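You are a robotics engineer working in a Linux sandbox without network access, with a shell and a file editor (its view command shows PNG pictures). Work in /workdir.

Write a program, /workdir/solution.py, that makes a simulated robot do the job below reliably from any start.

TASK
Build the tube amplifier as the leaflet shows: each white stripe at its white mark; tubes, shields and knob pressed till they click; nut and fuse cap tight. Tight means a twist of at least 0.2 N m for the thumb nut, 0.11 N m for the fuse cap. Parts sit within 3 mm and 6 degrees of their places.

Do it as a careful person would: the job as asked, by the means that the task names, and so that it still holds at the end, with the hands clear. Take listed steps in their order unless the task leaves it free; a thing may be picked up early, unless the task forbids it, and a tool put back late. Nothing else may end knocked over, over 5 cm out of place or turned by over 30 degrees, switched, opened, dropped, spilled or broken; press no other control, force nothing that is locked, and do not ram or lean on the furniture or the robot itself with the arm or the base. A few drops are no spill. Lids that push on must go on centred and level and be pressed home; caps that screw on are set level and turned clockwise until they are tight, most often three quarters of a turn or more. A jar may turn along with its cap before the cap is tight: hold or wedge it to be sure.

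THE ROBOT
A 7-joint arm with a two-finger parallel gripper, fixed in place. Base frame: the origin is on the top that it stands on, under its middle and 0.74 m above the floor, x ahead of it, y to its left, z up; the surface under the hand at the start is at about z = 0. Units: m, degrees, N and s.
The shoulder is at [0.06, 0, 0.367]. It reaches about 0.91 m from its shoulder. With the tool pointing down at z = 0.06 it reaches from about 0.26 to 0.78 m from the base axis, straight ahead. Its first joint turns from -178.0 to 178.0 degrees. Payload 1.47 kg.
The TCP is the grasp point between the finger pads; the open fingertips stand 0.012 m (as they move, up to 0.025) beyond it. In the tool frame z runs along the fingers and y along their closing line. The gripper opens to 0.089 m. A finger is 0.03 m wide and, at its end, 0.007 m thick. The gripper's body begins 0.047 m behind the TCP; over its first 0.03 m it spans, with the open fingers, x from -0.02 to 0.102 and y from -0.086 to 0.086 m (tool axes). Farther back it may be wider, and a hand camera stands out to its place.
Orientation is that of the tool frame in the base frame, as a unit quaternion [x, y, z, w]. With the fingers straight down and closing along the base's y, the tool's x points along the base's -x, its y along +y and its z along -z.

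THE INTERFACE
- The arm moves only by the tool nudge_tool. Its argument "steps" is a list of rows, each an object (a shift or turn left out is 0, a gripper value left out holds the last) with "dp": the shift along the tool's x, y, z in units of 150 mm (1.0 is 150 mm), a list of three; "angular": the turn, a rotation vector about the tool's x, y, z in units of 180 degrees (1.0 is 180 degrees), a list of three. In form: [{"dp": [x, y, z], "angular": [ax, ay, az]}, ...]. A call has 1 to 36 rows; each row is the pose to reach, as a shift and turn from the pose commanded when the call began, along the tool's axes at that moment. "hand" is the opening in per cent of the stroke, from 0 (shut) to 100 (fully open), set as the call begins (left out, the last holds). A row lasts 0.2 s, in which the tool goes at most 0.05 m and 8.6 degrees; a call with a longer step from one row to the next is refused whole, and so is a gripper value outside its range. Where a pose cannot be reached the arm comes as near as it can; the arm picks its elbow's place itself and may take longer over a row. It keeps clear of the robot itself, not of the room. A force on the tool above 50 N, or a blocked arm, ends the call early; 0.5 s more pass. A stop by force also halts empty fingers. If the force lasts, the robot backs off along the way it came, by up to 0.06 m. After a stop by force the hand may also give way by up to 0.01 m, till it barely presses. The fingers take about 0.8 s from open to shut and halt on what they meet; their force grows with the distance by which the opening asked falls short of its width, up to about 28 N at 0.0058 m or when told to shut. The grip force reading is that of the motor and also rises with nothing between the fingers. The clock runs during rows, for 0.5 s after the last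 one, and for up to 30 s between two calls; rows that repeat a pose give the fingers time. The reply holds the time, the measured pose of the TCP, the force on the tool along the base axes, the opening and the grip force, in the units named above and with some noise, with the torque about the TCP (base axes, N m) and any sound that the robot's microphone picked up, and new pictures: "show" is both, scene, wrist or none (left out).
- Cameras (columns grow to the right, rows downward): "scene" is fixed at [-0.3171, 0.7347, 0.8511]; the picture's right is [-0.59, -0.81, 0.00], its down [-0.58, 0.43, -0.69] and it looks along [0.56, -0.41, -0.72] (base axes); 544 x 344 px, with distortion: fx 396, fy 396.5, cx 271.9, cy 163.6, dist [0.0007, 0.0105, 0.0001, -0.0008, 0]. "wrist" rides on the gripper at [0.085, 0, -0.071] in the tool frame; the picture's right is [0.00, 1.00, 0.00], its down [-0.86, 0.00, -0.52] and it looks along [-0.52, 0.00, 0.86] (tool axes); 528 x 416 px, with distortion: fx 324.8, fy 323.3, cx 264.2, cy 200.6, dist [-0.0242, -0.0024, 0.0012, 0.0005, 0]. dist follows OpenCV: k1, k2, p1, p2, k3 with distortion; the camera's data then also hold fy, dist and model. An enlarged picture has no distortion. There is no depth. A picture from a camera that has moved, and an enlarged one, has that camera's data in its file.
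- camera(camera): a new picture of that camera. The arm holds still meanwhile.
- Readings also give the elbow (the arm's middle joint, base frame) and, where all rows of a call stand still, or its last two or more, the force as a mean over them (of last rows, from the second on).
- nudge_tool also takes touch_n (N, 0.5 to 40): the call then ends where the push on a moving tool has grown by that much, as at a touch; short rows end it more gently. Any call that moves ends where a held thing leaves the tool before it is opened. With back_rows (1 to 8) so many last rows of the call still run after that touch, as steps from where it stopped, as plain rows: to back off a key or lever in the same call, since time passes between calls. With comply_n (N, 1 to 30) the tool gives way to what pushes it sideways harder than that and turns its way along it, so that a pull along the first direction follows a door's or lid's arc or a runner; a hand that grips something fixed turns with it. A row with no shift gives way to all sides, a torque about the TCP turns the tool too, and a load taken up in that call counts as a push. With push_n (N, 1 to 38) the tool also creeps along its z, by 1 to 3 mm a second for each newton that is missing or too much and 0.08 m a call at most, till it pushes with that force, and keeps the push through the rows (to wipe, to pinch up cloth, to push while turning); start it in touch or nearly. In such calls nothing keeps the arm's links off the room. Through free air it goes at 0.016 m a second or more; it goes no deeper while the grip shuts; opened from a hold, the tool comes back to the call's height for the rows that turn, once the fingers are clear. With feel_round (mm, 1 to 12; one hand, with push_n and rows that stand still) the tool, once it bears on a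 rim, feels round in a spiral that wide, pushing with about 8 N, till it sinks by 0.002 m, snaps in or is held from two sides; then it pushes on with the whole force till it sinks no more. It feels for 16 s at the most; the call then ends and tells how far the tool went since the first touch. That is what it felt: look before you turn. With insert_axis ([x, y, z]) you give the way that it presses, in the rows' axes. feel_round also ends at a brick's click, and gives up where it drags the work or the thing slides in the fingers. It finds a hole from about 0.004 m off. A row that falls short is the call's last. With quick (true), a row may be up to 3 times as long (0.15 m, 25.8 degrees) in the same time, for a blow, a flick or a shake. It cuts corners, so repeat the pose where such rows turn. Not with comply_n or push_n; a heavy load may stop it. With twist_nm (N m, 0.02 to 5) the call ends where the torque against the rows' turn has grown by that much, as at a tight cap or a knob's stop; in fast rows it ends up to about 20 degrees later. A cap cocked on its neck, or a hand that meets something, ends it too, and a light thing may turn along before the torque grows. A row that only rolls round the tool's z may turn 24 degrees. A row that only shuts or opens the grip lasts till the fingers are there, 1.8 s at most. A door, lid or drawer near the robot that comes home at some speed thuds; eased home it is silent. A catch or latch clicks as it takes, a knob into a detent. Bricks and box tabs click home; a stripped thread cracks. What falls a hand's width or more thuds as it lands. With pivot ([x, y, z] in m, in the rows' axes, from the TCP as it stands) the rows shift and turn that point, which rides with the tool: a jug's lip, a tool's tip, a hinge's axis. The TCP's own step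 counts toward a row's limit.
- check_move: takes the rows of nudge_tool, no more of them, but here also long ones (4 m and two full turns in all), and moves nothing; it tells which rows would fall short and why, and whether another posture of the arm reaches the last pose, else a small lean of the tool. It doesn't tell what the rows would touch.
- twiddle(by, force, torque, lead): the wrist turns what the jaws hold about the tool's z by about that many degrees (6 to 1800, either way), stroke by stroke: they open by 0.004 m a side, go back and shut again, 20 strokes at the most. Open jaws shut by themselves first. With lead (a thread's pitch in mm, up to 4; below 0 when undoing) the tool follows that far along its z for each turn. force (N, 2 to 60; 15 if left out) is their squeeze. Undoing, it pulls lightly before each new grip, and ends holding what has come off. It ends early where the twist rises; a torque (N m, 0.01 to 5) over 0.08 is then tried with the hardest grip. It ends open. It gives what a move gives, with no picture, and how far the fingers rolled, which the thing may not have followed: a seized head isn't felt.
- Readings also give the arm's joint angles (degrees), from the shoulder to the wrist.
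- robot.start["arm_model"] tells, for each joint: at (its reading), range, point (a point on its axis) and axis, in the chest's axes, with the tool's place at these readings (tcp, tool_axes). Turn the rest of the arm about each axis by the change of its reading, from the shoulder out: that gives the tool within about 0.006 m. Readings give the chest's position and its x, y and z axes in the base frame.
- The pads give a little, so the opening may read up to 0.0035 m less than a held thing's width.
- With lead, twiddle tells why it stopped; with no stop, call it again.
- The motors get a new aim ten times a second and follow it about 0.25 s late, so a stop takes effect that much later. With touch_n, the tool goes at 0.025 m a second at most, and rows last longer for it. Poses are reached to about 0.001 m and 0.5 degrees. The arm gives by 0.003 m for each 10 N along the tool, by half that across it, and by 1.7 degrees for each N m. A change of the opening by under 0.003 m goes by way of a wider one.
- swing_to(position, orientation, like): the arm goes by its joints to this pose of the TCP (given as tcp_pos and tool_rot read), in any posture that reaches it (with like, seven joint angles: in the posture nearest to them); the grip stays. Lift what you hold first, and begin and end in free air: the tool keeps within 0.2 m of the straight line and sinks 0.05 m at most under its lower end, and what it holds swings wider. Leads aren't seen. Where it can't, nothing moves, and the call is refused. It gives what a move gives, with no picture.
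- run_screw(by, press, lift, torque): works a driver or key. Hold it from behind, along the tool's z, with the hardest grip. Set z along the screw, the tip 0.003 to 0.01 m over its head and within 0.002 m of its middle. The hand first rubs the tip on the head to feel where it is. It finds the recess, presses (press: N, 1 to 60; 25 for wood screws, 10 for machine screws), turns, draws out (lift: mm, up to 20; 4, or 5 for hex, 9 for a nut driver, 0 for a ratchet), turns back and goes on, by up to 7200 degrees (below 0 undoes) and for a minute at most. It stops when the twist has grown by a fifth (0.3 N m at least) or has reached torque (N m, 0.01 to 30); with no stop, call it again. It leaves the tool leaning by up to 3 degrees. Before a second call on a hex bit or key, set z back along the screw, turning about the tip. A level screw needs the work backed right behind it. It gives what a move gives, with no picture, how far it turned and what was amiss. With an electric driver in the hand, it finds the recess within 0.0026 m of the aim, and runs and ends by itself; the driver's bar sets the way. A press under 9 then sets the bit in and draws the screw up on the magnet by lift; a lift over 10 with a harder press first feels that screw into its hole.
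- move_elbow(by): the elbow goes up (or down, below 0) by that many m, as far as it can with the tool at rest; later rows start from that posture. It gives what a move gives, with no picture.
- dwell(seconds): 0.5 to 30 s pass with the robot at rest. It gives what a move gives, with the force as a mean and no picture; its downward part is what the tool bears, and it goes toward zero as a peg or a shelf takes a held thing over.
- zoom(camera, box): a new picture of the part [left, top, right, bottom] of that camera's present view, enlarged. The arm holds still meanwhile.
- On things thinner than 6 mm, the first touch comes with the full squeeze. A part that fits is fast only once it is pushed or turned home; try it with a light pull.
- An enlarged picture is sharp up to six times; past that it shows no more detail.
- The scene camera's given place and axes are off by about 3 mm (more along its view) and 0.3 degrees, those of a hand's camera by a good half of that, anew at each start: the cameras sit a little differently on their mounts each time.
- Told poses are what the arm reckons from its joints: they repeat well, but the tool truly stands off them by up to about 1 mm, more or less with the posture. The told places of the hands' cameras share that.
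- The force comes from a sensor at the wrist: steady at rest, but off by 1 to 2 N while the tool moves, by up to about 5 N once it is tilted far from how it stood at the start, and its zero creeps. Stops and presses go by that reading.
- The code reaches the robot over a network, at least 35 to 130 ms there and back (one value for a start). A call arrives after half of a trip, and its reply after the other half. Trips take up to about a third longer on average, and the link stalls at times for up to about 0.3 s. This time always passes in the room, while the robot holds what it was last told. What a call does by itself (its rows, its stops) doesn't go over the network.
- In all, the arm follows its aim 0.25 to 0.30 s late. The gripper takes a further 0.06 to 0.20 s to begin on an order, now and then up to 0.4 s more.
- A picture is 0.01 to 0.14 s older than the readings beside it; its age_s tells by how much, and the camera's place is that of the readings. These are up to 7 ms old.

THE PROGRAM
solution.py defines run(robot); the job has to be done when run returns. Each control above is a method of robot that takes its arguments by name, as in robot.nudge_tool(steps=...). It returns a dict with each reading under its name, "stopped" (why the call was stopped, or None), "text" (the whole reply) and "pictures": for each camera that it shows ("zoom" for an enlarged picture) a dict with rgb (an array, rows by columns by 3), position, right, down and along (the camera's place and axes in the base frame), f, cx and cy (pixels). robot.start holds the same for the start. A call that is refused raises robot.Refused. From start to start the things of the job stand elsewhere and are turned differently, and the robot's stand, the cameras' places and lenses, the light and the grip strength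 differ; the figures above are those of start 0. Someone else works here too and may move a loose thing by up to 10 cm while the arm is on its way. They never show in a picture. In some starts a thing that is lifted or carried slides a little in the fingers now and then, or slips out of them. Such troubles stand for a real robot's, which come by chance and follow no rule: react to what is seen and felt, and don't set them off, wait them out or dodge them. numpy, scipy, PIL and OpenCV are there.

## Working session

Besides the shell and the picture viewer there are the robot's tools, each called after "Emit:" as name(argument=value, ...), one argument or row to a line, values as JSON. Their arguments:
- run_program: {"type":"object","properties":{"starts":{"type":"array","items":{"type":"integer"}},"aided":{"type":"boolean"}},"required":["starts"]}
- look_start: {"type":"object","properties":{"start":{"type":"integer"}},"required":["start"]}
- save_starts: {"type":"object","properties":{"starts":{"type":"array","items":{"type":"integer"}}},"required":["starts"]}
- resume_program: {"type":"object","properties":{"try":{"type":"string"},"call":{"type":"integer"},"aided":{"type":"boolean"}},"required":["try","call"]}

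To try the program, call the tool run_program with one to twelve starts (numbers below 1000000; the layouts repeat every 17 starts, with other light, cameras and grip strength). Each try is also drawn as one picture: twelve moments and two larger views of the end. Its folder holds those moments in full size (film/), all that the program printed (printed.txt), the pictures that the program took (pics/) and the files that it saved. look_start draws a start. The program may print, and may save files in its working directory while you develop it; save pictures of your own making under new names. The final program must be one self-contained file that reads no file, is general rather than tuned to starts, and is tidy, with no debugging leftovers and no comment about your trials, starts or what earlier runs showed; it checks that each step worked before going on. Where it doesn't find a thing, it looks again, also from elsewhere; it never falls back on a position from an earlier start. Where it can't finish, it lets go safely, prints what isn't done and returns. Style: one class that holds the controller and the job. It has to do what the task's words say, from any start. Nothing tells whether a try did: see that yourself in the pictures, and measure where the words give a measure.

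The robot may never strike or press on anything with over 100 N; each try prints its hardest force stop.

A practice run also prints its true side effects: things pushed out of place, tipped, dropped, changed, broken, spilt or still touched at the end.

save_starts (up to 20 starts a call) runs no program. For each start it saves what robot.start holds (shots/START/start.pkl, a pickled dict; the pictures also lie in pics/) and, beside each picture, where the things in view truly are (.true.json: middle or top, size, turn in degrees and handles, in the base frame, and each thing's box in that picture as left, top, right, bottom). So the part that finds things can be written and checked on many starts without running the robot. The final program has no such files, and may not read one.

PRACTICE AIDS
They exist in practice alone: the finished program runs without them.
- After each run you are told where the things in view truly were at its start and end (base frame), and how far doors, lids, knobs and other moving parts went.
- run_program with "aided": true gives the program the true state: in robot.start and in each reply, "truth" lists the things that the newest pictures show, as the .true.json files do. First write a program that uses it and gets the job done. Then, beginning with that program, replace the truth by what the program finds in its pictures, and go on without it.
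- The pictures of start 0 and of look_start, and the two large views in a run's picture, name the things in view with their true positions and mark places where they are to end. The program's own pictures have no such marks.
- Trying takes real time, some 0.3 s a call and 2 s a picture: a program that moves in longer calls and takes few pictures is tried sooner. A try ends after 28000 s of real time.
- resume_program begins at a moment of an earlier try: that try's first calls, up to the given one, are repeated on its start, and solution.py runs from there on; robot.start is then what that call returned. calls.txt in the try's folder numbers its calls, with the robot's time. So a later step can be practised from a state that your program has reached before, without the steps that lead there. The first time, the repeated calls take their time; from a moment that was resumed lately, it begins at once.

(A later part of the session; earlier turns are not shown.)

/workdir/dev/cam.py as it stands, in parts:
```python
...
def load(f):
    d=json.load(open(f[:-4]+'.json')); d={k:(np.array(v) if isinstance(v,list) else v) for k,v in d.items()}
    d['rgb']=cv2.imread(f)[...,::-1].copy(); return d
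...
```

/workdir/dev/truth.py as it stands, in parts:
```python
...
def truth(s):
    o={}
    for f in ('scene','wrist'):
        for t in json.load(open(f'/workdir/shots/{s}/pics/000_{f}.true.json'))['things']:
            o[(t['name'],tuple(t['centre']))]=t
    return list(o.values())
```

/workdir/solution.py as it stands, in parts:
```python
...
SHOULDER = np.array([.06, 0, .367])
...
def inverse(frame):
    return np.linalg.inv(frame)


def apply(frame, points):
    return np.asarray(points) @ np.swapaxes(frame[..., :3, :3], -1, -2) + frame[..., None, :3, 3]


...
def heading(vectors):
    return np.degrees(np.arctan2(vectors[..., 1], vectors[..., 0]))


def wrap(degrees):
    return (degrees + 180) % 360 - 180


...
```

```bash
cd /workdir && cat src/c_builder.py
```

```text
# ---------------------------------------------------------------- the controller and the job

class AmplifierBuilder:
    """Holds what is known of the table, drives the arm and works through the leaflet."""

    def __init__(self, robot):
        self.robot = robot
        self.chassis = self.table = self.leaflet = None
        self.loose, self.fitted, self.out_of_reach = [], [], []
        self.held = self.grip = None
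        self.clicked = False
        self.correction = np.eye(4)
        self.read(robot.start)

    # ------------------------------------------------------------ the arm

    def read(self, reply):
        self.reply = reply
        self.tool = shift(*reply['tcp_pos'])
        self.tool[:3, :3] = Rotation.from_quat(reply['tool_rot']).as_matrix()
        self.clicked |= any(text.startswith('heard') and 'snap' in text
                            for text in reply['text'].splitlines())
        if self.held and reply['opening'] < .3 * PARTS[self.held.kind].width:
            self.held = None
            raise RuntimeError('it slipped out of the fingers')

    @staticmethod
    def rows(origin, frames):
        return [{'dp': (step[:3, 3] / .15).tolist(),
                 'angular': (rotation_vector(step) / np.pi).tolist()}
                for step in inverse(origin) @ frames]

    @staticmethod
    def pace(path, stride, angle):
        """Frames along the path that lie at most a stride and an angle apart."""
        steps = inverse(path[:-1]) @ path[1:]
        effort = np.maximum(length(steps[:, :3, 3]) / stride,
                            np.degrees(length(rotation_vector(steps))) / angle) + 1e-9
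        total = np.r_[0, np.cumsum(effort)]
        places = np.interp(np.linspace(0, total[-1], int(total[-1]) + 2)[1:], total,
                           np.arange(len(path)))
        index = np.minimum(places.astype(int), len(steps) - 1)
        share = (places - index)[:, None]
        return (path[index] @ shift(*(share * steps[index, :3, 3]).T)
                @ spin(share * rotation_vector(steps[index])))

    def follow(self, path, stride=.04, angle=8, **options):
        """Move along a path that begins at the tool. Returns why it stopped, or None."""
        frames, origin = self.pace(np.asarray(path), stride, angle), path[0]
        for batch in np.array_split(frames, (len(frames) + 35) // 36):
            self.read(self.robot.nudge_tool(steps=self.rows(origin, batch), **options))
            origin = batch[-1]
            if self.reply['stopped']:
                return self.reply['stopped']
        return None

    def move(self, goal, stride=.03, **options):
        return self.follow([self.tool, goal], stride, **options)

    def fingers(self, opening):
        if opening > 0:
            self.held = None
        self.read(self.robot.nudge_tool(steps=[{}], hand=percent(opening)))

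    def ask(self, frames):
        """What the arm says about going through these frames from where it is."""
        try:
            return self.robot.check_move(steps=self.rows(self.tool, frames))['text']
        except self.robot.Refused:
            return ''

    def can_follow(self, path):
        frames = self.pace(np.array([self.tool, *path]), .02, 8)
        chosen = np.linspace(0, len(frames) - 1, min(len(frames), 36)).round().astype(int)
        return 'would fall short' not in self.ask(frames[chosen])

    def has_posture(self, tool):
        answer = self.ask(tool[None])
        return 'would fall short' not in answer or 'another posture of the arm reaches' in answer

    def require_reach(self, tool):
        if not self.can_follow([tool]):
            self.out_of_reach.append(tool)
            raise RuntimeError('the arm does not reach there')

    def swing(self, tool, joints):
        """Go by the joints, which also brings the elbow back up. Returns False if refused."""
        try:
            self.read(self.robot.swing_to(
                position=tool[:3, 3].tolist(), like=joints.tolist(),
                orientation=Rotation.from_matrix(tool[:3, :3]).as_quat().tolist()))
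        except self.robot.Refused:
            return False
        if self.reply['stopped']:
            raise RuntimeError('the arm met something')
        return True

    def route(self, start, goal, spheres):
        """The safest short way: up, a swing of the joints, and down. None where there is none."""
        solids = self.surroundings(self.held, margin=.035)
        for _ in range(5):
            ends = risk(np.array([start, goal]), spheres, solids, 12).max()
            if np.isfinite(ends):
                break
            spheres = spheres - [0, 0, 0, .005]
        ends = min(ends, 40)
        best = Record(cost=np.inf)
        for rise, pull, level in itertools.product((0, .04, .08, .13, .2), (0, .5, 1), (1, 0)):
            effort = 5 * rise + .6 * pull + .1 * (1 - level)
            if effort >= best.cost:
                continue
            tops = []
            for end in (start, goal):
                outward = (end[:3, 3] - SHOULDER) * [1, 1, 0]
                lift = rise + level * (max(start[2, 3], goal[2, 3]) - end[2, 3])
                tops.append(moved(end, lift * UP + pull * (.38 * unit(outward) - outward)))
            joints = np.linspace(*map(joints_for, tops), 41)
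            across = np.array([tops[0], *forward(joints[1:-1]), tops[1]])
            path = np.vstack([line(start, tops[0], 10), across, line(tops[1], goal, 10)])
            away = length(path[:, :3, 3] - start[:3, 3]) > .02
            away |= length(path[:, :3, 0] - start[:3, 0]) > .2
            wide = np.abs(joints[0] - joints[-1]).max() > 30
            cost = (effort + 2 * (wide and joints[:, 3].max() > 164)
                    + max(risk(path, spheres, solids, 12)[away].max(initial=0) - ends, 0))
            if cost < best.cost:
                best = Record(cost=cost, across=across, joints=joints, wide=wide)
        return best if np.isfinite(best.cost) else None

    def travel(self, goal, opening=None):
        """Go to a frame in free air, with the fingers set to `opening` on the way."""
        spheres = self.spheres() if opening is None else np.vstack([self.spheres(),
                                                                    hand_spheres(opening)])
        way = self.route(self.tool, goal, spheres)
        if way is None:
            raise RuntimeError('the way is not free')
        options = {} if opening is None else {'hand': percent(opening)}
        rest = list(way.across)
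        if way.wide or abs(self.reply['joint angles'][2]) > 30:
            if options or apart(self.tool, rest[0]) > .005:
                self.move(rest[0], .04, **options)
                options = {}
            chord = line(rest[0], rest[-1], 41)
            for stage in (20, 40) if length((way.across - chord)[:, :3, 3]).max() > .15 else (40,):
                if self.swing(way.across[stage], way.joints[stage]):
                    rest = list(way.across[stage + 1:])
        if rest or apart(self.tool, goal) > .005:
            self.follow([self.tool, *rest, goal], **options)
        if apart(self.tool, goal) > .015:
            self.out_of_reach.append(goal)
            raise RuntimeError('the arm did not get there')

    # ------------------------------------------------------------ the surroundings

    def surroundings(self, *without, margin=0.):
        """Everything that the arm has to keep clear of, by at least `margin` if it can."""
        solids = STAND + [solid_of(thing) for thing in self.loose + self.fitted
                          if not any(thing is other for other in without)]
        solids += [prism(self.table, *TABLE, -.1, 0, margin=.002),
                   prism(self.table @ shift(x=TABLE[0] / 2 + .51), 1, 3, -1, 2, margin=.025),
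                   prism(self.table @ shift(y=TABLE[1] / 2 + .51), 3, 1, -1, 2, margin=.025)]
        solids += chassis_solids(self.chassis)
        if self.leaflet is not None:
            card = self.leaflet @ shift(y=-.094) @ turn('x', -28)
            solids += [prism(card @ shift(y=.01), .42, .02, 0, .3, margin=.02),
                       prism(self.leaflet, .42, .19, 0, .004, margin=.004)]
        return [Record(**{**vars(solid), 'margin': max(solid.margin, margin)}) for solid in solids]

    def spheres(self):
        """The hand as it is now, with what it holds."""
        if self.held:
            return laden_spheres(PARTS[self.held.kind], self.grip)
        return hand_spheres(self.reply['opening'])

    # ------------------------------------------------------------ looking

    def picture(self, camera='wrist', point=None, size=None):
        """A whole picture, or one enlarged to show `size` round a point."""
        if point is None:
            reply = self.robot.camera(camera=camera)
        else:
            lens = Record(**{**vars(self.lens), 'into': inverse(self.tool @ CAMERA)})
            pixel, depth = project(lens, [point])
            half = lens.size / 2 * np.clip(size / depth * lens.focal[0] / lens.size[1], 1 / 6, .99)
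            centre = np.clip(pixel[0], half + .1, lens.size - half - .1)
            reply = self.robot.zoom(camera=camera, box=[*map(float, centre - half),
                                                        *map(float, centre + half)])
        view = make_view(reply['pictures'][camera if point is None else 'zoom'])
        if camera == 'wrist':
            view.frame = view.told @ self.correction
            view.into = inverse(view.frame)
        return view

    def look_at(self, point, reach, slants=(22, 32), side=None, spread=40, without=None):
        """Bring the hand camera to a free place from which it sees the point.

        The camera stands `reach` away, toward the heading `side` where one is given.
        """
        yaw, slant, lean = map(np.ravel, np.meshgrid(np.arange(0, 360, 15.), slants,
                                                     (-25, -12, 0, 12, 25, 40)))
        outward = turn('z', heading(point - SHOULDER))
        tools = outward @ turn('y', -lean) @ inverse(outward) @ turn('z', yaw) @ turn('x', 180)
        eyes = point + reach * (turn('z', yaw) @ turn('y', slant))[:, :3, 2]
        tools = moved(tools, eyes - (tools @ CAMERA)[:, :3, 3])
        seen = apply(inverse(tools @ CAMERA), [point])[:, 0]
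        off_axis = np.degrees(np.arccos(unit(seen)[:, 2]))
        cost = risk(tools, hand_spheres(LOOKING), self.surroundings(margin=.03))
        cost += (off_axis / 20) ** 2 + (lean / 40) ** 2
        cost += np.degrees(length(rotation_vector(inverse(self.tool) @ tools))) / 120
        cost[(off_axis > 26) | (seen[:, 1] > .3 * seen[:, 2])] = np.inf
        if side is not None:
            cost += 3 * (wrap(yaw - side) / spread) ** 2
        covers, attempts = self.surroundings(without), 0
        for index in np.argsort(cost)[:min(np.isfinite(cost).sum(), 60)]:
            if blocked(point[None], eyes[index], covers)[0] or self.is_banned(tools[index]):
                continue
            try:
                self.travel(tools[index], LOOKING)
                return True
            except RuntimeError:
                attempts += 1
                if attempts == 4:
                    break
        return False

    # ------------------------------------------------------------ planning grasps

    def is_banned(self, tool):
        return any(length(moved(tool, (other - tool)[2, 3] * UP)[:3] - other[:3]).max() < .25
                   and length((tool - other)[:2, 3]) < .02 for other in self.out_of_reach)

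    def taking_costs(self, part, solids):
        spec = PARTS[part.kind]
        yaws, grasps, costs = grasp_options(spec, part.frame)
        return yaws, grasps, station_risk(part.frame @ grasps, spec, solids, HOVER, costs)

    def plans(self, part, targets, mounting):
        """Ways to take the part to one of the target frames, the best first."""
        spec, solids = PARTS[part.kind], self.surroundings(part)
        yaws, grasps, taking = self.taking_costs(part, solids)
        upright = is_upright(targets[0])
        if upright:
            taking[grasps[..., 2, 2] > .02] = np.inf
        styles = [style for style in np.argsort(taking.min(0))[:14]
                  if np.isfinite(taking[:, style].min())]
        grasps, taking = grasps[:, styles], taking[:, styles]
        if upright and not mounting:
            grasps = turn('z', yaws - yaws[taking.argmin(0)][:, None]).swapaxes(0, 1) @ grasps[
                taking.argmin(0), np.arange(len(styles))]
            taking = np.where(taking == taking.min(0), taking, np.inf)
        repeat = (spec.repeat if mounting else 0) if upright else 360
        rise = spec.mouth - spec.home + .06 if mounting else HOVER
        needed = np.where(np.isfinite(taking) | (repeat < 360), 0., np.inf)
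        placing = np.array([station_risk(target @ grasps, spec, solids, rise, needed)
                            for target in targets])
        if mounting and hasattr(spec, 'tight'):
            placing += stroke_cost(placing[0])
        fits = (yaws[:, None] - yaws) % (repeat or 10) == 0
        costs = np.where(fits[..., None], taking[:, None] + placing[:, None], np.inf)
        while costs.size and np.isfinite(costs.min()):
            which, first, second, style = np.unravel_index(costs.argmin(), costs.shape)
            yield Record(grasp=grasps[first, style], rise=rise, cost=costs.min(),
                         turn=turn('z', yaws[second] - yaws[first]), target=targets[which])
            alike = [np.abs(wrap(yaws - yaws[index])) < 25 for index in (first, second)]
            costs[which, alike[0][:, None] & alike[1], style] = np.inf

    def choose(self, part, targets, mounting=False, limit=np.inf):
        """The best plan that the arm can follow from where it is, or None."""
        spec = PARTS[part.kind]
        for plan in itertools.islice(self.plans(part, targets, mounting), 25):
            if plan.cost > limit:
                break
            take, place = part.frame @ plan.grasp, plan.target @ plan.turn @ plan.grasp
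            over = moved(take, HOVER * way_out(take)), moved(place, plan.rise * UP)
            if (not self.is_banned(take) and not self.is_banned(place)
                    and self.route(self.tool, over[0], hand_spheres(spec.width + PLAY))
                    and self.route(*over, laden_spheres(spec, inverse(plan.grasp)))
                    and self.has_posture(take) and self.has_posture(place)):
                return plan
        return None

    def free_spots(self, part, count):
        """Roomy places on the table, within easy reach."""
        ticks = np.arange(-.4, .41, .04)
        spots = apply(self.table, [[x, .8 * y, 0] for x in ticks for y in ticks])
        room = np.min([distance(spots + height * UP, solid) for solid in self.surroundings(part)
                       if solid.margin > .002 for height in (.003, .08)], 0)
        radius = length((spots - SHOULDER)[:, :2])
        worth = np.minimum(room, .13) - np.maximum(np.abs(radius - .42) - .1, 0) / 2
        chosen = []
        while len(chosen) < count and (worth.max() > .05 or not chosen):
            chosen.append(spots[worth.argmax()])
            worth[length(spots - chosen[-1]) < .09] = -1
        return chosen

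    # ------------------------------------------------------------ taking and putting down

    def take(self, part, plan):
        """Pick the part up. Returns False, with an empty hand, where it has moved meanwhile."""
        spec, before = PARTS[part.kind], part.frame
        take = part.frame @ plan.grasp
        self.travel(moved(take, HOVER * way_out(take)), spec.width + PLAY)
        self.check_place(part)
        if apart(part.frame, before) > .005:
            return False
        take = part.frame @ plan.grasp
        overlap = spec.height - spec.tips if is_upright(part.frame) else spec.width
        self.grasp(take, spec.width, overlap)
        self.held, self.grip = part, inverse(self.tool) @ part.frame
        self.grip[1, 3] -= apply(self.grip, [inverse(self.grip)[:3, 3] * UP])[0, 1]
        low = moved(self.tool, .02 * way_out(take))
        sideways = np.array([0, .015, .03])[:, None, None] * turn('z', np.arange(0, 360, 45))[:, :3, 0]
        sideways = sideways.reshape(-1, 3)
        lifts = moved(low, sideways[:, None] + np.linspace(0, HOVER - .02, 6)[:, None] * way_out(take))
        costs = risk(lifts, self.spheres(), self.surroundings(part), 12).clip(max=50).sum(1)
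        lift = lifts[np.argmin(costs + 1000 * length(sideways))]
        self.follow([self.tool, low, lift[0]], .008)
        self.move(lift[-1])
        return True

    def grasp(self, tool, width, overlap):
        """Come down round a thing and shut the fingers on it."""
        self.require_reach(tool)
        self.move(moved(tool, (overlap + .01) * way_out(tool)))
        if self.move(tool, .005, touch_n=5) and apart(self.tool, tool) > .003:
            raise RuntimeError('the fingers met something')
        self.fingers(0)
        if not max(width - .0055, .002) < self.reply['opening'] < width + .003:
            self.let_go(width + PLAY)
            raise RuntimeError('the fingers did not close on it')

    def let_go(self, opening):
        """Open the fingers and draw them up and away."""
        self.fingers(opening)
        self.move(moved(self.tool, .07 * way_out(self.tool)), .02)

    def put_down(self, target):
        part = self.held
        self.travel(moved(target, HOVER * UP) @ inverse(self.grip))
        self.check_grip()
        rest = target @ inverse(self.grip)
        self.require_reach(rest)
        self.move(moved(rest, .016 * UP))
        self.move(moved(rest, .005 * UP))
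        self.move(moved(self.tool, -.012 * UP), .0015, touch_n=2.5)
        part.frame = self.tool @ self.grip
        part.frame[2, 3] = target[2, 3]
        self.let_go(PARTS[part.kind].width + PLAY)

    def set_aside(self, part):
        """Stand the part on a free spot, or else lay it there in a handier way."""
        spots = self.free_spots(part, 5)
        stood = [shift(*spot) for spot in spots]
        lying = moved(part.frame, middle(part) * [-1, -1, 0])
        laid = [shift(*spot) @ turn('z', heading(spot - SHOULDER) - heading(lying[:3, 2]) + angle)
                @ lying for spot in spots[:2] for angle in (-110, -70, 70, 110)]
        plan = self.choose(part, stood, limit=np.inf if is_upright(part.frame) else 10)
        if plan is None and not is_upright(part.frame):
            plan = self.choose(part, laid, limit=14)
        if plan is None:
            return False
        if self.take(part, plan):
            self.put_down(plan.target @ plan.turn)
        return True

    def make_room(self, part):
        """Set aside the neighbour that is most in the way. Returns whether there was one."""
        def cost_without(thing):
            return self.taking_costs(part, self.surroundings(part, thing))[2].min()

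        near = [thing for thing in self.loose if thing is not part and thing.kind in PARTS
                and length(middle(thing) - middle(part)) < .13]
        worst = min(near, key=cost_without, default=None)
        if worst is None or not cost_without(worst) + 3 < cost_without(None):
            return False
        self.inspect(worst)
        return self.set_aside(worst)

    # ------------------------------------------------------------ mounting

    def height_over(self, target):
        """How far the held part's foot is above the target."""
        return (self.tool @ self.grip)[2, 3] - target[2, 3]

    def insert(self, part, target):
        """Lower the held part into its mount, feeling for the opening where it catches."""
        spec = PARTS[part.kind]
        mouth, home = spec.mouth - spec.home, target @ inverse(self.grip)
        self.require_reach(home)
        self.move(moved(home, (mouth + .016) * UP))
        self.move(moved(home, (mouth + .007) * UP))
        self.clicked = False
        self.follow([self.tool, moved(home, (mouth + .002) * UP), moved(home, -.002 * UP)],
                    .002 if mouth < .03 else .004, touch_n=4)
        for push in (8, 12, 16, None):
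            height = self.height_over(target)
            print('height', part.kind, round(height * 1000, 1), self.clicked)
            if height < getattr(spec, 'thread', 0) + .0025 and (
                    self.clicked or not hasattr(spec, 'clicks')):
                return
            if push:
                self.read(self.robot.nudge_tool(steps=[{}] * 3, push_n=push, feel_round=3,
                                                insert_axis=(-UP @ self.tool[:3, :3]).tolist()))
        raise RuntimeError('it does not go in')

    def free_turn(self, part, axis, depth, sense):
        """How far the hand can go round the axis from where it is, down to `depth` lower."""
        yaws = sense * np.arange(0, 361, 5.)
        tools = axis @ turn('z', yaws) @ inverse(axis) @ self.tool
        costs = risk(np.array([tools, moved(tools, -depth * UP)]),
                     hand_spheres(PARTS[part.kind].width + .008), self.surroundings(part)).max(0)
        last = np.argmax(np.r_[costs[1:] > max(5, costs[0] + 1), True])
        while last > 2 and not self.can_follow(moved(tools[:last + 1], -depth * UP)):
            last -= 2
        return yaws[last]

    def roll(self, pivot, degrees, **options):
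        """Turn the hand about the upright line through a point that rides with the tool."""
        angles = np.linspace(0, degrees, int(abs(degrees) / 8.4) + 2)[1:]
        steps = [{'angular': (UP @ self.tool[:3, :3] * angle / 180).tolist()} for angle in angles]
        self.read(self.robot.nudge_tool(steps=steps, pivot=pivot.tolist(), **options))
        return self.reply['stopped']

    def resists_a_pull(self):
        before = self.reply['contact_force'][2]
        self.move(moved(self.tool, .002 * UP))
        pull = before - self.reply['contact_force'][2]
        self.move(moved(self.tool, -.001 * UP))
        return pull > 3

    def screw(self, part, target):
        """Turn the held nut or cap clockwise, stroke by stroke, until it is tight."""
        spec = PARTS[part.kind]
        axis, depth = shift(*(self.tool @ self.grip)[:2, 3]), max(self.height_over(target), .001)
        hand = inverse(axis) @ self.tool
        pivot = apply(inverse(hand), [hand[2, 3] * UP])[0]
        ahead, behind = (self.free_turn(part, axis, depth, sense) for sense in (-1, 1))
        start, turned, share = 0., 0., np.linspace(0, 1, 60)
        while turned < 360 * (depth / spec.pitch + 3):
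            stroke = min(start - ahead, 290)
            stopped = self.roll(pivot, -stroke, comply_n=2, twist_nm=1.2 * spec.tight + .03)
            now = heading((self.tool @ inverse(hand))[:3, 0])
            stroke = (start - now + 10) % 360 - 10
            if stopped:
                for i in range(5):
                    self.roll(pivot, -1.5)
                    print('twist', self.reply['moment'], self.reply['contact_force'], heading((self.tool @ inverse(hand))[:3, 0]) - now)
                return
            if not turned and not self.resists_a_pull():
                raise RuntimeError('it does not catch the thread')
            turned += stroke
            centre = apply(self.tool, [pivot])[0]
            axis = moved(axis, .3 * (centre - axis[:3, 3]) * [1, 1, 0])
            print('stroke', round(start), round(stroke), 'turned', round(turned), 'axis', axis[:2, 3] * 1000, centre * 1000)
            self.fingers(spec.width + .008)
            angles = start - stroke + share * (behind - start + stroke)
            lower = shift(z=-min(turned / 360 * spec.pitch, depth))
            self.follow([self.tool, *(axis @ lower @ turn('z', angles[1:]) @ hand)],
                        angle=20, quick=True)
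            start = behind
            self.fingers(0)
            if abs(self.reply['opening'] - spec.width) > .004:
                raise RuntimeError('it has come off its thread')
        raise RuntimeError('it does not get tight')

    def fit(self, kind, mount):
        spec = PARTS[kind]
        part = self.locate(kind)
        for _ in range(7):
            if is_upright(part.frame):
                plan = self.choose(part, [mount_frame(self.chassis, spec, mount)], True, 16)
                if plan is None and not self.make_room(part) and not self.set_aside(part):
                    raise RuntimeError('there is no way to take it')
                if plan is not None and self.take(part, plan):
                    break
            elif not self.set_aside(part) and not self.make_room(part):
                raise RuntimeError('there is no way to take it')
            self.inspect(part)
        else:
            raise RuntimeError('there is no way to bring it there')
        self.travel(moved(plan.target @ plan.turn, plan.rise * UP) @ inverse(self.grip))
        self.check_grip()
        self.check_chassis(mount)
        target = mount_frame(self.chassis, spec, mount) @ plan.turn
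        self.insert(part, target)
        if hasattr(spec, 'tight'):
            self.screw(part, target)
        self.let_go(spec.width + PLAY)
        part.frame = target
        self.loose = [thing for thing in self.loose if thing is not part]
        self.fitted.append(part)
        self.check_seat(part)

    def draw_chassis_out(self):
        """Where the stand leaves the hand no room, draw the chassis a little away from it."""
        def swung(angle):
            return self.chassis @ shift(-.125) @ turn('z', angle) @ shift(.125)

        def in_the_way(angle):
            before, after = (chassis_solids(frame)[0] for frame in (self.chassis, swung(angle)))
            gaps = [[distance(middle(thing)[None], body)[0] for body in (before, after)]
                    for thing in self.loose]
            return [thing for thing, (first, last) in zip(self.loose, gaps)
                    if last < min(first - .003, .045 if thing.kind != 'holder' else .07)]

        angles = np.arange(0, 12, 2.2)
        costs = [mounting_cost(swung(angle)) + .5 * angle + 5 * (angle > 0)
                 + 3 * len(in_the_way(angle)) for angle in angles]
        print('slide costs', np.round(costs, 1))
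        angle = angles[np.argmin(costs)]
        if angle == 0:
            return
        for thing in in_the_way(angle):
            if thing.kind in PARTS:
                self.inspect(thing)
                self.set_aside(thing)
        frames = np.array([swung(share * angle) for share in (0, .5, 1)]) @ shift(*STUD)
        frames = frames @ turn('z', 90)
        _, grasps, costs = grasp_options(TRANSFORMER, frames[0])
        costs[1::2] = np.inf
        solids = [solid for solid in self.surroundings() if not hasattr(solid, 'transformer')]
        costs = sum(station_risk(frame @ grasps, TRANSFORMER, solids, HOVER, costs)
                    for frame in frames)
        print('drag cost', costs.min())
        if not np.isfinite(costs.min()):
            return
        tools = frames @ grasps[np.unravel_index(costs.argmin(), costs.shape)]
        self.travel(moved(tools[0], HOVER * UP), TRANSFORMER.width + PLAY)
        self.grasp(tools[0], TRANSFORMER.width, .04)
        self.follow([tools[0], *moved(tools, .003 * UP)], .003)
        self.move(moved(self.tool, (tools[-1] - self.tool)[2, 3] * UP))
        self.let_go(TRANSFORMER.width + PLAY)
        self.chassis = swung(angle)

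    def build(self):
        self.survey()
        try:
            self.draw_chassis_out()
        except RuntimeError as trouble:
            print(f'slide: {trouble}')
        self.calibrate()
        for kind, spec in PARTS.items():
            for mount in spec.mounts:
                for _ in range(3):
                    try:
                        self.fit(kind, mount)
                        break
                    except RuntimeError as trouble:
                        print(f'{kind}: {trouble}')
                        self.recover()

    def recover(self):
        self.move(moved(self.tool, max(.25 - self.tool[2, 3], .02) * UP), .02)
        if self.held:
            part = self.held
            spots = self.free_spots(part, 5)
            targets = np.array([shift(*spot) @ turn('z', yaw) for spot in spots
                                for yaw in range(0, 360, 30)])
            costs = station_risk(targets @ inverse(self.grip), PARTS[part.kind],
                                 self.surroundings(part), HOVER)
            self.put_down(targets[costs.argmin()])


def run(robot):
    AmplifierBuilder(robot).build()
```

```bash
cd /workdir && cat src/y_aided.py src/z_log.py dev/mk.sh dev/data.py dev/res.py
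```

```text
KIND={'transformer cover':'cover','thumb nut':'thumb nut','fuse block':'block','fuse':'fuse','fuse cap':'fuse cap','amplifier knob':'knob','tall vacuum tube':'tall tube','short vacuum tube':'short tube','tube shield':'shield','tube holder':'holder'}
def true_frame(t):
    k=KIND.get(t['name']); c=np.array(t['centre'])
    if k in PARTS and t['tilt']>45:
        return shift(*c)@turn('z',t['yaw']-90)@turn('y',t['tilt'])@shift(z=-PARTS[k].height/2)
    mark=getattr(PARTS.get(k),'mark',0)
    return shift(c[0],c[1],max(t['foot_top_z'][0],0))@turn('z',t['yaw']+mark)
class Dev(AmplifierBuilder):
    def absorb(s):
        for t in s.robot.truth:
            if t['name']=='amplifier chassis': s.chassis=shift(*t['centre'][:2])@turn('z',t['yaw']); continue
            if t['name']=='leaflet': s.leaflet=true_frame(t); continue
            k=KIND[t['name']]; c=np.array(t['centre'])
            if s.held and s.held.kind==k and length(c-s.tool[:3,3])<.06: continue
            if any(f.kind==k and length(middle(f)-c)<.03 for f in s.fitted): continue
            same=[p for p in s.loose if p.kind==k and p is not s.held]
            near=min(same,key=lambda p:length(middle(p)-c),default=None)
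            count=len(PARTS[k].mounts) if k in PARTS else 1
            have=len([p for p in s.loose+s.fitted if p.kind==k])
            if near is not None and (length(middle(near)-c)<.03 or have>=count):
                if length(middle(near)-c)>.01: print('MOVED',k,middle(near),c)
                near.frame=true_frame(t)
            elif have<count: s.loose.append(Record(kind=k,frame=true_frame(t)))
    def picture(s,*a,**k):
        v=super().picture(*a,**k); s.absorb(); return v
    def survey(s):
        s.lens=make_view(s.robot.start['pictures']['wrist'])
        s.absorb(); views=[make_view(s.robot.start['pictures']['scene'])]
        s.table=find_table(views,s.chassis)
        s.move(moved(s.tool,(.42-s.tool[2,3])*UP))
        home=turn('z',heading(s.chassis[:3,3]-SHOULDER)); home=moved(home@shift(.32,0,.42)@turn('x',180),SHOULDER*[1,1,0])
        if not s.swing(home,joints_for(home)): print('NO HOME')
        for x,y in ((0,.03),(-.29,.14),(-.29,-.14),(.28,.14),(.28,-.1)):
            if s.look_at(apply(s.table,[[x,y,.06]])[0],.4,(10,22)): views.append(s.picture())
            else: print('NO VIEW',x,y)
            if y==-.14:
                views.append(s.picture('scene')); s.table=find_table(views,s.chassis)
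        s.table=find_table(views,s.chassis)
        print([(p.kind,p.frame[:3,3]) for p in s.loose])
    def calibrate(s):
        c=apply(s.chassis,[[-.05,.003,.063]])[0]
        for side in (-110,0,110):
            if s.look_at(c,.21,(25,),side=heading(c-SHOULDER)+side): s.picture('wrist',c,.16); s.picture()
    def locate(s,kind):
        c=[p for p in s.loose if p.kind==kind]
        if not c: raise RuntimeError('not found')
        part=max(c,key=lambda p:p.frame[2,2]); print('=====',kind,part.frame[:3,3],'upright' if part.frame[2,2]>.7 else 'lying')
        s.inspect(part); return part
    def inspect(s,part):
        s.subject=part.kind; side=None
        for i in range(3 if 'tube' in part.kind and part.frame[2,2]>.7 else 1):
            if s.look_at(middle(part),.19,side=side,without=part): s.picture('wrist',middle(part),PARTS[part.kind].height*.7+.05)
            else: print('NO LOOK')
            side=heading(s.tool[:3,0])+120
    def check_place(s,part):
        s.picture('wrist',middle(part),PARTS[part.kind].height*.7+.05)
    def check_grip(s):
        s.picture('wrist',apply(s.tool@s.grip,[[0,0,PARTS[s.held.kind].height/2]])[0],PARTS[s.held.kind].height*.8+.04)
        print('grip',[t for t in s.robot.truth if KIND.get(t['name'])==s.held.kind and length(t['centre']-s.tool[:3,3])<.06],apply(s.tool@s.grip,[[0,0,PARTS[s.held.kind].height/2]])[0])
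    def check_chassis(s,mount):
        s.picture()
    def check_seat(s,part):
        s.picture()
        print('seat',[(t['centre'],t['yaw'],t['tilt']) for t in s.robot.truth if KIND.get(t['name'])==part.kind and length(t['centre']-middle(part))<.04],middle(part),heading(s.chassis[:3,0]))
    def recover(s):
        super().recover()
        c=[p for p in s.loose if p.kind==s.subject]
        s.picture('scene')
        if s.look_at(s.chassis[:3,3],.4,(10,22)): s.picture()
    def choose(s,part,targets,mounting=False,limit=np.inf):
        p=super().choose(part,targets,mounting,limit)
        print('plan', '' if mounting else 'stand' if is_upright(targets[0]) else 'lay', '' if mounting else part.kind, '%.1f/%.0f'%(p.cost,np.degrees(np.arccos(np.clip(-p.grasp[2,2],-1,1)))) if p else None); return p


# ===== development harness =====
import pickle, time
class Logged:
    def __init__(s, robot):
        s.r = robot; s.Refused = robot.Refused; s.start = robot.start; s.n = 0; s.truth = robot.start.get('truth', []); s.pics = []; s.owner = None
    def __getattr__(s, name):
        def call(**k):
            import inspect
            who = '/'.join([f.function for f in inspect.stack(0)[1:7] if f.function not in ('follow', 'call', 'build', 'run', 'picture', '<module>', '_run_code', 'run_path', '_run_module_code', 'move')][:3][::-1])
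            s.n += 1
            try: r = getattr(s.r, name)(**k)
            except s.Refused as e:
                print(s.n, who, name, 'REFUSED', str(e)[:200]); raise
            extra = [l[:170] for l in r['text'].split('\n') if l and not l.startswith(('time_s', 'tcp_pos', 'tool_rot', 'contact_force', 'moment', 'opening', 'finger_force', 'joint', 'elbow', 'chest', 'stops so', 'truth', 'mean f', 'pic'))]
            if name in ('camera', 'zoom'):
                s.truth = r.get('truth', []); o = s.owner
                p = list(r['pictures'].values())[0]
                s.pics.append(dict(n=s.n, who=who, pic={a: b for a, b in p.items() if a != 'rgb'}, camera=k['camera'], truth=s.truth, tool=o.tool.copy(), opening=o.reply['opening'], held=o.held and o.held.kind, grip=o.grip, q=o.reply['joint angles'],
                                   subject=getattr(o, 'subject', None), state=pickle.dumps(dict(chassis=o.chassis, table=o.table, leaflet=o.leaflet, loose=o.loose, fitted=o.fitted, correction=o.correction))))
                print(s.n, who, name)
            elif name == 'check_move':
                print(s.n, who, 'check', extra)
            else:
                print(s.n, who, len(k.get('steps', [])), {a: (round(b, 2) if isinstance(b, float) else b) for a, b in k.items() if a not in ('steps', 'insert_axis')} or '', 't%.0f' % r['time_s'], 'p', *np.round(np.array(r['tcp_pos']) * 1000, 1), 'F', *r['contact_force'], 'Mz', r['moment'][2], 'o%.1f' % (1000 * r['opening']), 'q', *np.round(r['joint angles']).astype(int), extra or '')
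            return r
        return call
    def save(s):
        pickle.dump(s.pics, open('pics.pkl', 'wb'))
def run(robot):
    np.set_printoptions(precision=4, suppress=True, linewidth=200)
    log = Logged(robot)
    b = globals().get('Dev', AmplifierBuilder)(log); log.owner = b
    import contextlib
    try:
        with open('log.txt', 'w') as f, contextlib.redirect_stdout(f): b.build()
    finally:
        print(*[l[:150] for l in open('log.txt') if l[0].isalpha() and not l.startswith(('plan', 'grip', 'see'))][:12], sep='', end='')
        log.save(); print('cpu', time.process_time(), 'calls', log.n, 'pics', len(log.pics), 'robot time', b.reply['time_s'])
#!/bin/bash
cd /workdir/src; f="a_geometry.py b_vision.py c_builder.py"; for x in "$@"; do f="$f $x"; done; cat $f > /workdir/solution.py; python3 -m py_compile /workdir/solution.py && wc -l /workdir/solution.py
import pickle,glob,cv2,numpy as np,json,os,sys
def run_pics(name):
    run=glob.glob('/workdir/runs/%s*'%name)[0]
    P=pickle.load(open(run+'/pics.pkl','rb'))
    fs=sorted([f for f in glob.glob(run+'/pics/*.png') if not os.path.basename(f).startswith('000')],key=lambda f:int(os.path.basename(f).split('_')[0]))
    assert len(fs)==len(P),(len(fs),len(P))
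    for p,f in zip(P,fs): p['file']=f; p['run']=os.path.basename(run)
    return P
def picture(p): return {**p['pic'],'rgb':cv2.imread(p['file'])[...,::-1].copy()}
def allpics(pattern='016_*'):
    return [p for r in sorted(glob.glob('/workdir/runs/'+pattern)) if os.path.exists(r+'/pics.pkl') for p in run_pics(os.path.basename(r))]
def overlay(S,view,form,frame,gam=.6,im=None,col=(0,255,0)):
    if im is None:
        im=(255*(view.rgb/np.percentile(view.rgb,99.5)).clip(0,1)**gam).astype(np.uint8)[...,::-1].copy()
        im[view.limit<.01]//=2; im[...,0][view.limit<.01]+=60
    if form is None: return im
    e=S.apply(S.inverse(frame),[view.frame[:3,3]])[0]
    if form.is_round: frame=frame@S.turn('z',S.heading(e)); e=S.apply(S.inverse(frame),[view.frame[:3,3]])[0]
    p,t,n1,n2=np.split(form.edges,4,1); ok=(S.dot(e-p,n1)>0)|(S.dot(e-p,n2)>0); t=S.unit(t)*.0008
    a=S.project(view,S.apply(frame,p-t))[0]; b=S.project(view,S.apply(frame,p+t))[0]
    for u,v in zip(a[ok],b[ok]):
        if np.abs(u).max()<5000: cv2.line(im,tuple(np.int32(u*16)),tuple(np.int32(v*16)),col,1,cv2.LINE_AA,4)
    return im
_wood={}
def view_of(S,p,P,calibrated=True):
    if p['run'] not in _wood:
        q=[x for x in P if x['run']==p['run'] and x['camera']=='wrist'][0]; v=S.make_view(picture(q)); st=pickle.loads(q['state'])
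        g=S.apply(st['table'],[[x,y,0] for x in np.arange(-.45,.45,.01) for y in np.arange(-.2,.2,.01)])
        c=S.sample(v.tone,S.project(v,g)[0],np.nan); c=c[np.isfinite(c[:,0])]; c=c[c[:,1]<np.percentile(c[:,1],50)]; _wood[p['run']]=np.median(c,0)[:2]
    cal=pickle.load(open('/workdir/dev/cal.pkl','rb')).get(p['run']) if calibrated and p['camera']=='wrist' else None
    v=S.make_view(picture(p),cal[0] if cal else np.eye(4)); v.wood=_wood[p['run']]
    if p['camera']=='wrist': S.mask_hand(v,p['tool'],p['opening'])
    return v

def subject_truth(S,p,v,k=None):
    k=k or p['subject']; c=[t for t in p['truth'] if S.KIND.get(t['name'])==k]
    if not c: return None
    if p['held']: return min(c,key=lambda t:S.length(t['centre']-p['tool'][:3,3]))
    return min(c,key=lambda t:S.length(S.project(v,[t['centre']])[0][0]-v.size/2))
"""res.py RUN CALL snippet.py [extra src...]: build solution.py that restores the state of the last picture at or before CALL and runs the snippet's exp(b)."""
import sys,pickle,glob,base64,subprocess,zlib
run=glob.glob('/workdir/runs/%s*'%sys.argv[1])[0]; call=int(sys.argv[2])
P=[p for p in pickle.load(open(run+'/pics.pkl','rb')) if p['n']<=call][-1]
wrist=[p for p in pickle.load(open(run+'/pics.pkl','rb')) if p['camera']=='wrist' and 'dist' in p['pic']][0]['pic']
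blob=base64.b64encode(zlib.compress(pickle.dumps(dict(state=P['state'],held=P['held'],grip=P['grip'],subject=P['subject'],lens=wrist,tool=P['tool'])))).decode()
subprocess.run(['/workdir/dev/mk.sh']+(sys.argv[4:] or ['y_aided.py'])+['z_log.py'])
open('/workdir/solution.py','a').write('''
def restore(b):
    import base64,zlib
    d=pickle.loads(zlib.decompress(base64.b64decode(%r)))
    for k,v in pickle.loads(d['state']).items(): setattr(b,k,v)
    b.lens=make_view({**d['lens'],'rgb':np.zeros((416,528,3))}); b.subject=d['subject']
    if d['held']:
        b.held=[p for p in b.loose if p.kind==d['held']][0]; b.grip=d['grip']
'''%blob+open(sys.argv[3]).read()+'''
def _build(b):
    restore(b); exp(b)
globals().get('Dev',AmplifierBuilder).build=_build
''')
print(P['n'],P['who'],P['held'])
```

```bash
cd /workdir && cat dev/v7.py && cat dev/v4.py && cat dev/truth.py && python3 -c "
import pickle
t=pickle.load(open('dev/tables.pkl','rb')); print(type(t)); print(list(t.items())[:2] if isinstance(t,dict) else t[:2])"; ls shots | tr '\n' ' '; cat shots/0/pics/000_scene.true.json | head -50
```

```text
import sys; sys.path[:0]=['/workdir','/workdir/dev']
from data import *; import mont; from solution import *; import solution as S, time, collections
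np.set_printoptions(precision=2,suppress=True,linewidth=200)
crops=[];labs=[]
def crop(V,k,F,lab):
    key=apply(F,[SHAPES[k].key*UP]); vs=[v for v in V if sample(v.limit,project(v,key)[0])[0]>project(v,key)[1][0]]
    for v in vs[:1] or V[:1]:
        u=project(v,key)[0][0]; w=Record(**vars(v)); z=2.2; w.rgb=cv2.warpAffine(v.rgb,np.array([[z,0,130-z*u[0]],[0,z,130-z*u[1]]]),(260,260)); w.limit=cv2.warpAffine(v.limit,np.array([[z,0,130-z*u[0]],[0,z,130-z*u[1]]]),(260,260)); w.focal=v.focal*z; w.centre=(v.centre-u)*z+130
        crops.append(overlay(S,w,SHAPES[k],F)); labs.append(lab+' v%d'%len(vs))
P=allpics(sys.argv[1]); cal=pickle.load(open('dev/cal.pkl','rb'))
for run in sorted({p['run'] for p in P}):
    Q=[p for p in P if p['run']==run and 'survey' in p['who'] and p['camera']=='wrist']
    st=pickle.loads([p for p in P if p['run']==run and 'calib' in p['who']][0]['state'])
    T={(t['name'],tuple(t['centre'])):t for p in Q for t in p['truth']}.values()
    V=[view_of(S,p,P) for p in Q]; C=cal[run][1]
    card=st['leaflet']@shift(y=-.094)@turn('x',-28)
    sol=STAND+chassis_solids(C)+[prism(card@shift(y=.002),.42,.004,0,.3),prism(st['leaflet'],.42,.19,-.1,-.003)]
    for v in V: mask_solids(v,sol)
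    g=np.array([[x,y,0] for x in np.arange(-.48,.481,.004) for y in np.arange(-.4,.401,.004)]); pl=apply(st['table'],g)
    pl=pl[distance(pl+.02*UP,chassis_solids(C)[0])>.008]
    print(run)
    for k,ly in [('holder',0),('block',0),('cover',0),('thumb nut',0),('fuse cap',0),('knob',0),('shield',0),('short tube',0),('tall tube',0),('tall tube',1),('short tube',1)]:
        t0=time.time(); c=detect(k,ly,pl if k!='holder' else pl[::3],V,10); c.sort(key=lambda r:-r.scores[0]-.3*r.scores[1])
        tr=[t for t in T if KIND.get(t['name'])==k and (t['tilt']>45)==ly]; txt=''; nf=0
        for r in c:
            m=middle(r); near=min([t for t in T if t['name']!='fuse'],key=lambda t:length((t['centre']-m)[:2])); d=length((near['centre']-m)[:2])*1000
            good=near in tr and d<8
            if good: txt+=' OK(%.2f %.2f d%.0f)'%(*r.scores,d); tr.remove(near)
            elif nf<3:
                nf+=1
                if ly and nf<3 or k=='block' and nf<2: crop(V,k,r.frame,'x %s %.2f %.2f'%(k,*r.scores))
                txt+=' x(%.2f %.2f %s)'%(*r.scores,KIND.get(near['name'],'')[:5] if d<40 else '')
        for t in tr: crop(V,k,true_frame(t),'MISS %s %s'%(k,match(SHAPES[k],true_frame(t)[None],V,.002)[:,0]))
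        print('  %-10s %d %.1fs'%(k,ly,time.time()-t0),txt,'MISSED'*len(tr))
mont.mont(crops,cols=7,labels=labs)
import sys; sys.path[:0]=['/workdir','/workdir/dev']
from data import *; import mont; from solution import *; import solution as S, time
np.set_printoptions(precision=2,suppress=True,linewidth=200)
P=allpics(); out=[]; cal={}
for run in sorted({p['run'] for p in P}):
    Q=[p for p in P if p['run']==run and 'calibrate' in p['who']]
    t=[t for t in Q[1]['truth'] if 'chassis' in t['name']][0]; C=shift(*t['centre'][:2])@turn('z',t['yaw'])
    A=[];b=[];yaw=[]
    for i in range(0,len(Q),2):
        vs=[view_of(S,p,P,False) for p in Q[i:i+2]]
        G,sc=refine(SHAPES['chassis'],C[None],vs,[.004,.004,.002,0,0,1],(.003,.0015,.0007,.0004,.0004))
        d=inverse(C)@G[0]; print(run,d[:3,3]*1000,heading(d[:3,0]).round(2),sc[:,0])
        if i==0: out+=[overlay(S,v,SHAPES['chassis'],G[0]) for v in vs]
        A.append(np.c_[np.eye(3)[:,:2],-vs[0].frame[:3,:3]]); b.append(G[0][:3,3]); yaw.append(heading(d[:3,0]))
    A=np.vstack(A);b=np.hstack(b); x=np.linalg.lstsq(A,b,rcond=None)[0]
    print('   cam',x[2:]*1000,'chassis err',(inverse(C)@shift(*x[:2]))[:2,3]*1000,'res',(A@x-b)*1000)
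    cal[run]=(shift(*x[2:]),shift(*x[:2])@turn('z',t['yaw']+np.mean(yaw)))
pickle.dump(cal,open('dev/cal.pkl','wb'))
mont.mont(out[:6],cols=3)
import json, numpy as np
def truth(s):
    o={}
    for f in ('scene','wrist'):
        for t in json.load(open(f'/workdir/shots/{s}/pics/000_{f}.true.json'))['things']:
            o[(t['name'],tuple(t['centre']))]=t
    return list(o.values())
<class 'dict'>
[(0, array([[ 6.123234e-17,  1.000000e+00,  0.000000e+00,  2.670000e-01],
       [-1.000000e+00,  6.123234e-17,  0.000000e+00,  2.060000e-01],
       [ 0.000000e+00,  0.000000e+00,  1.000000e+00,  0.000000e+00],
       [ 0.000000e+00,  0.000000e+00,  0.000000e+00,  1.000000e+00]])), (1, array([[-0.70710678,  0.70710678,  0.        ,  0.34214214],
       [-0.70710678, -0.70710678,  0.        , -0.03862742],
       [ 0.        ,  0.        ,  1.        ,  0.        ],
       [ 0.        ,  0.        ,  0.        ,  1.        ]]))]
0 1 10 11 12 13 14 15 16 2 29 3 4 46 5 6 63 7 8 9 {"time_s": 0.0, "things": [{"name": "amplifier chassis", "centre": [0.233, 0.184, 0.06], "size": [0.294, 0.164, 0.119], "yaw": -87.0, "tilt": 0, "foot_top_z": [0.0, 0.119], "box": [254, 120, 367, 215]}, {"name": "transformer cover", "centre": [0.38, -0.014, 0.029], "size": [0.056, 0.07, 0.058], "yaw": 85.0, "tilt": 0, "foot_top_z": [0.0, 0.058], "box": [316, 99, 344, 127]}, {"name": "tall vacuum tube", "centre": [0.339, 0.482, 0.056], "size": [0.036, 0.036, 0.101], "yaw": -97.0, "tilt": 0, "foot_top_z": [0.005, 0.106], "box": [192, 170, 209, 198]}, {"name": "tall vacuum tube", "centre": [0.157, 0.433, 0.017], "size": [0.036, 0.036, 0.101], "yaw": 83.0, "tilt": 90, "foot_top_z": [-0.005, 0.039], "box": [242, 214, 269, 248]}, {"name": "short vacuum tube", "centre": [0.312, 0.417, 0.042], "size": [0.031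, 0.031, 0.073], "yaw": -87.0, "tilt": 0, "foot_top_z": [0.005, 0.078], "box": [221, 173, 234, 193]}, {"name": "short vacuum tube", "centre": [0.132, 0.564, 0.037], "size": [0.031, 0.031, 0.073], "yaw": -153.0, "tilt": 0, "foot_top_z": [0.0, 0.073], "box": [208, 250, 223, 273]}, {"name": "tube shield", "centre": [0.342, 0.583, 0.039], "size": [0.039, 0.039, 0.078], "yaw": 93.0, "tilt": 0, "foot_top_z": [0.0, 0.078], "box": [156, 191, 178, 222]}, {"name": "tube shield", "centre": [0.457, 0.631, 0.039], "size": [0.039, 0.039, 0.078], "yaw": -105.0, "tilt": 0, "foot_top_z": [0.0, 0.078], "box": [119, 172, 142, 202]}, {"name": "thumb nut", "centre": [0.28, -0.239, 0.007], "size": [0.027, 0.027, 0.014], "yaw": 95.0, "tilt": 0, "foot_top_z": [0.0, 0.014], "box": [394, 105, 403, 112]}, {"name": "fuse cap", "centre": [0.256, -0.15, 0.013], "size": [0.026, 0.026, 0.025], "yaw": -167.0, "tilt": 0, "foot_top_z": [0.0, 0.025], "box": [381, 116, 391, 127]}, {"name": "amplifier knob", "centre": [0.282, -0.012, 0.009], "size": [0.031, 0.031, 0.018], "yaw": 125.0, "tilt": 0, "foot_top_z": [0.0, 0.018], "box": [344, 130, 355, 140]}, {"name": "tube holder", "centre": [0.293, 0.463, 0.009], "size": [0.124, 0.124, 0.018], "yaw": -112.0, "tilt": 0, "foot_top_z": [0.0, 0.018], "box": [192, 180, 245, 229]}, {"name": "leaflet", "centre": [0.545, 0.209, 0.133], "size": [0.42, 0.193, 0.265], "yaw": -91.0, "tilt": 0, "foot_top_z": [0.0, 0.265], "box": [163, 20, 312, 164]}]}
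```

```bash
cd /workdir && cat > dev/w1.py <<'EOF'
import sys; sys.path[:0]=['/workdir','/workdir/dev']
from solution import *; import pickle, cv2
from truth import truth
T=pickle.load(open('dev/tables.pkl','rb'))
im=np.full((900,1060,3),255,np.uint8)
def px(p): return (int(530+1000*p[0]),int(450-1000*p[1]))
cv2.rectangle(im,px((-.49,.41)),px((.49,-.41)),(0,0,0))
col={'tall vacuum tube':(255,0,0),'short vacuum tube':(255,150,0),'tube shield':(120,120,120),'tube holder':(0,150,150),'leaflet':(0,0,0),'amplifier chassis':(0,180,0)}
for s in range(17):
    I=inverse(T[s]); cv2.circle(im,px(apply(I,[SHOULDER])[0]),8,(255,0,255),2)
    for t in truth(s):
        p=apply(I,[t['centre']])[0]; cv2.circle(im,px(p),6 if t['name']!='tube holder' else 12,col.get(t['name'],(0,0,255)),-1 if t['tilt']<45 else 1)
        if t['name'] in('leaflet',): print(s,np.round(p,3),round(wrap(t['yaw']-heading(T[s][:3,0]))),end=' | ')
        if t['name'] in('amplifier chassis',): print('ch',np.round(p,3),round(wrap(t['yaw']-heading(T[s][:3,0]))),end=' | ')
    print(np.round(apply(I,[SHOULDER])[0],2))
cv2.imwrite('pics/a.png',im)
EOF
python3 dev/w1.py
```

```text
ch [ 0.022 -0.034  0.06 ] 3 | 0 [-0.003  0.278  0.133] -1 | [ 0.21 -0.21  0.37]
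ch [-0.006 -0.026  0.06 ] -4 | 1 [-0.097  0.218  0.133] 4 | [ 0.17 -0.23  0.37]
ch [ 0.022 -0.018  0.06 ] 5 | 2 [-0.059  0.287  0.133] 0 | [ 0.07 -0.22  0.37]
ch [ 0.002 -0.01   0.06 ] -8 | 3 [-0.012  0.288  0.133] -3 | [ 0.06 -0.23  0.37]
ch [ 0.03  -0.006  0.06 ] -7 | 4 [-0.069  0.255  0.133] -2 | [ 0.11 -0.2   0.37]
ch [0.058 0.046 0.06 ] 9 | 5 [-0.02   0.291  0.133] 2 | [ 0.18 -0.21  0.37]
ch [ 0.05 -0.01  0.06] -9 | 6 [0.027 0.224 0.133] 2 | [ 0.17 -0.22  0.37]
ch [-0.006  0.014  0.06 ] 0 | 7 [-0.026  0.303  0.133] 0 | [ 0.05 -0.2   0.37]
ch [ 0.03  -0.046  0.06 ] 5 | [ 0.16 -0.23  0.37]
ch [ 0.014 -0.018  0.06 ] 5 | 9 [0.038 0.278 0.133] -1 | [ 0.06 -0.23  0.37]
ch [ 0.018 -0.034  0.06 ] -7 | [-0.01 -0.27  0.37]
ch [ 0.026 -0.03   0.06 ] -5 | [ 0.21 -0.21  0.37]
ch [0.002 0.062 0.06 ] 10 | 12 [-0.026  0.294  0.133] -1 | [ 0.17 -0.17  0.37]
ch [-0.002 -0.03   0.06 ] 9 | 13 [-0.03   0.295  0.133] 0 | [ 0.11 -0.22  0.37]
ch [-0.01   0.026  0.06 ] 0 | 14 [-0.038  0.275  0.133] -1 | [ 0.1  -0.23  0.37]
ch [0.03  0.034 0.06 ] 22 | 15 [0.033 0.289 0.133] -1 | [-0.04 -0.22  0.37]
ch [-0.034  0.002  0.06 ] 1 | [ 0.26 -0.16  0.37]
```

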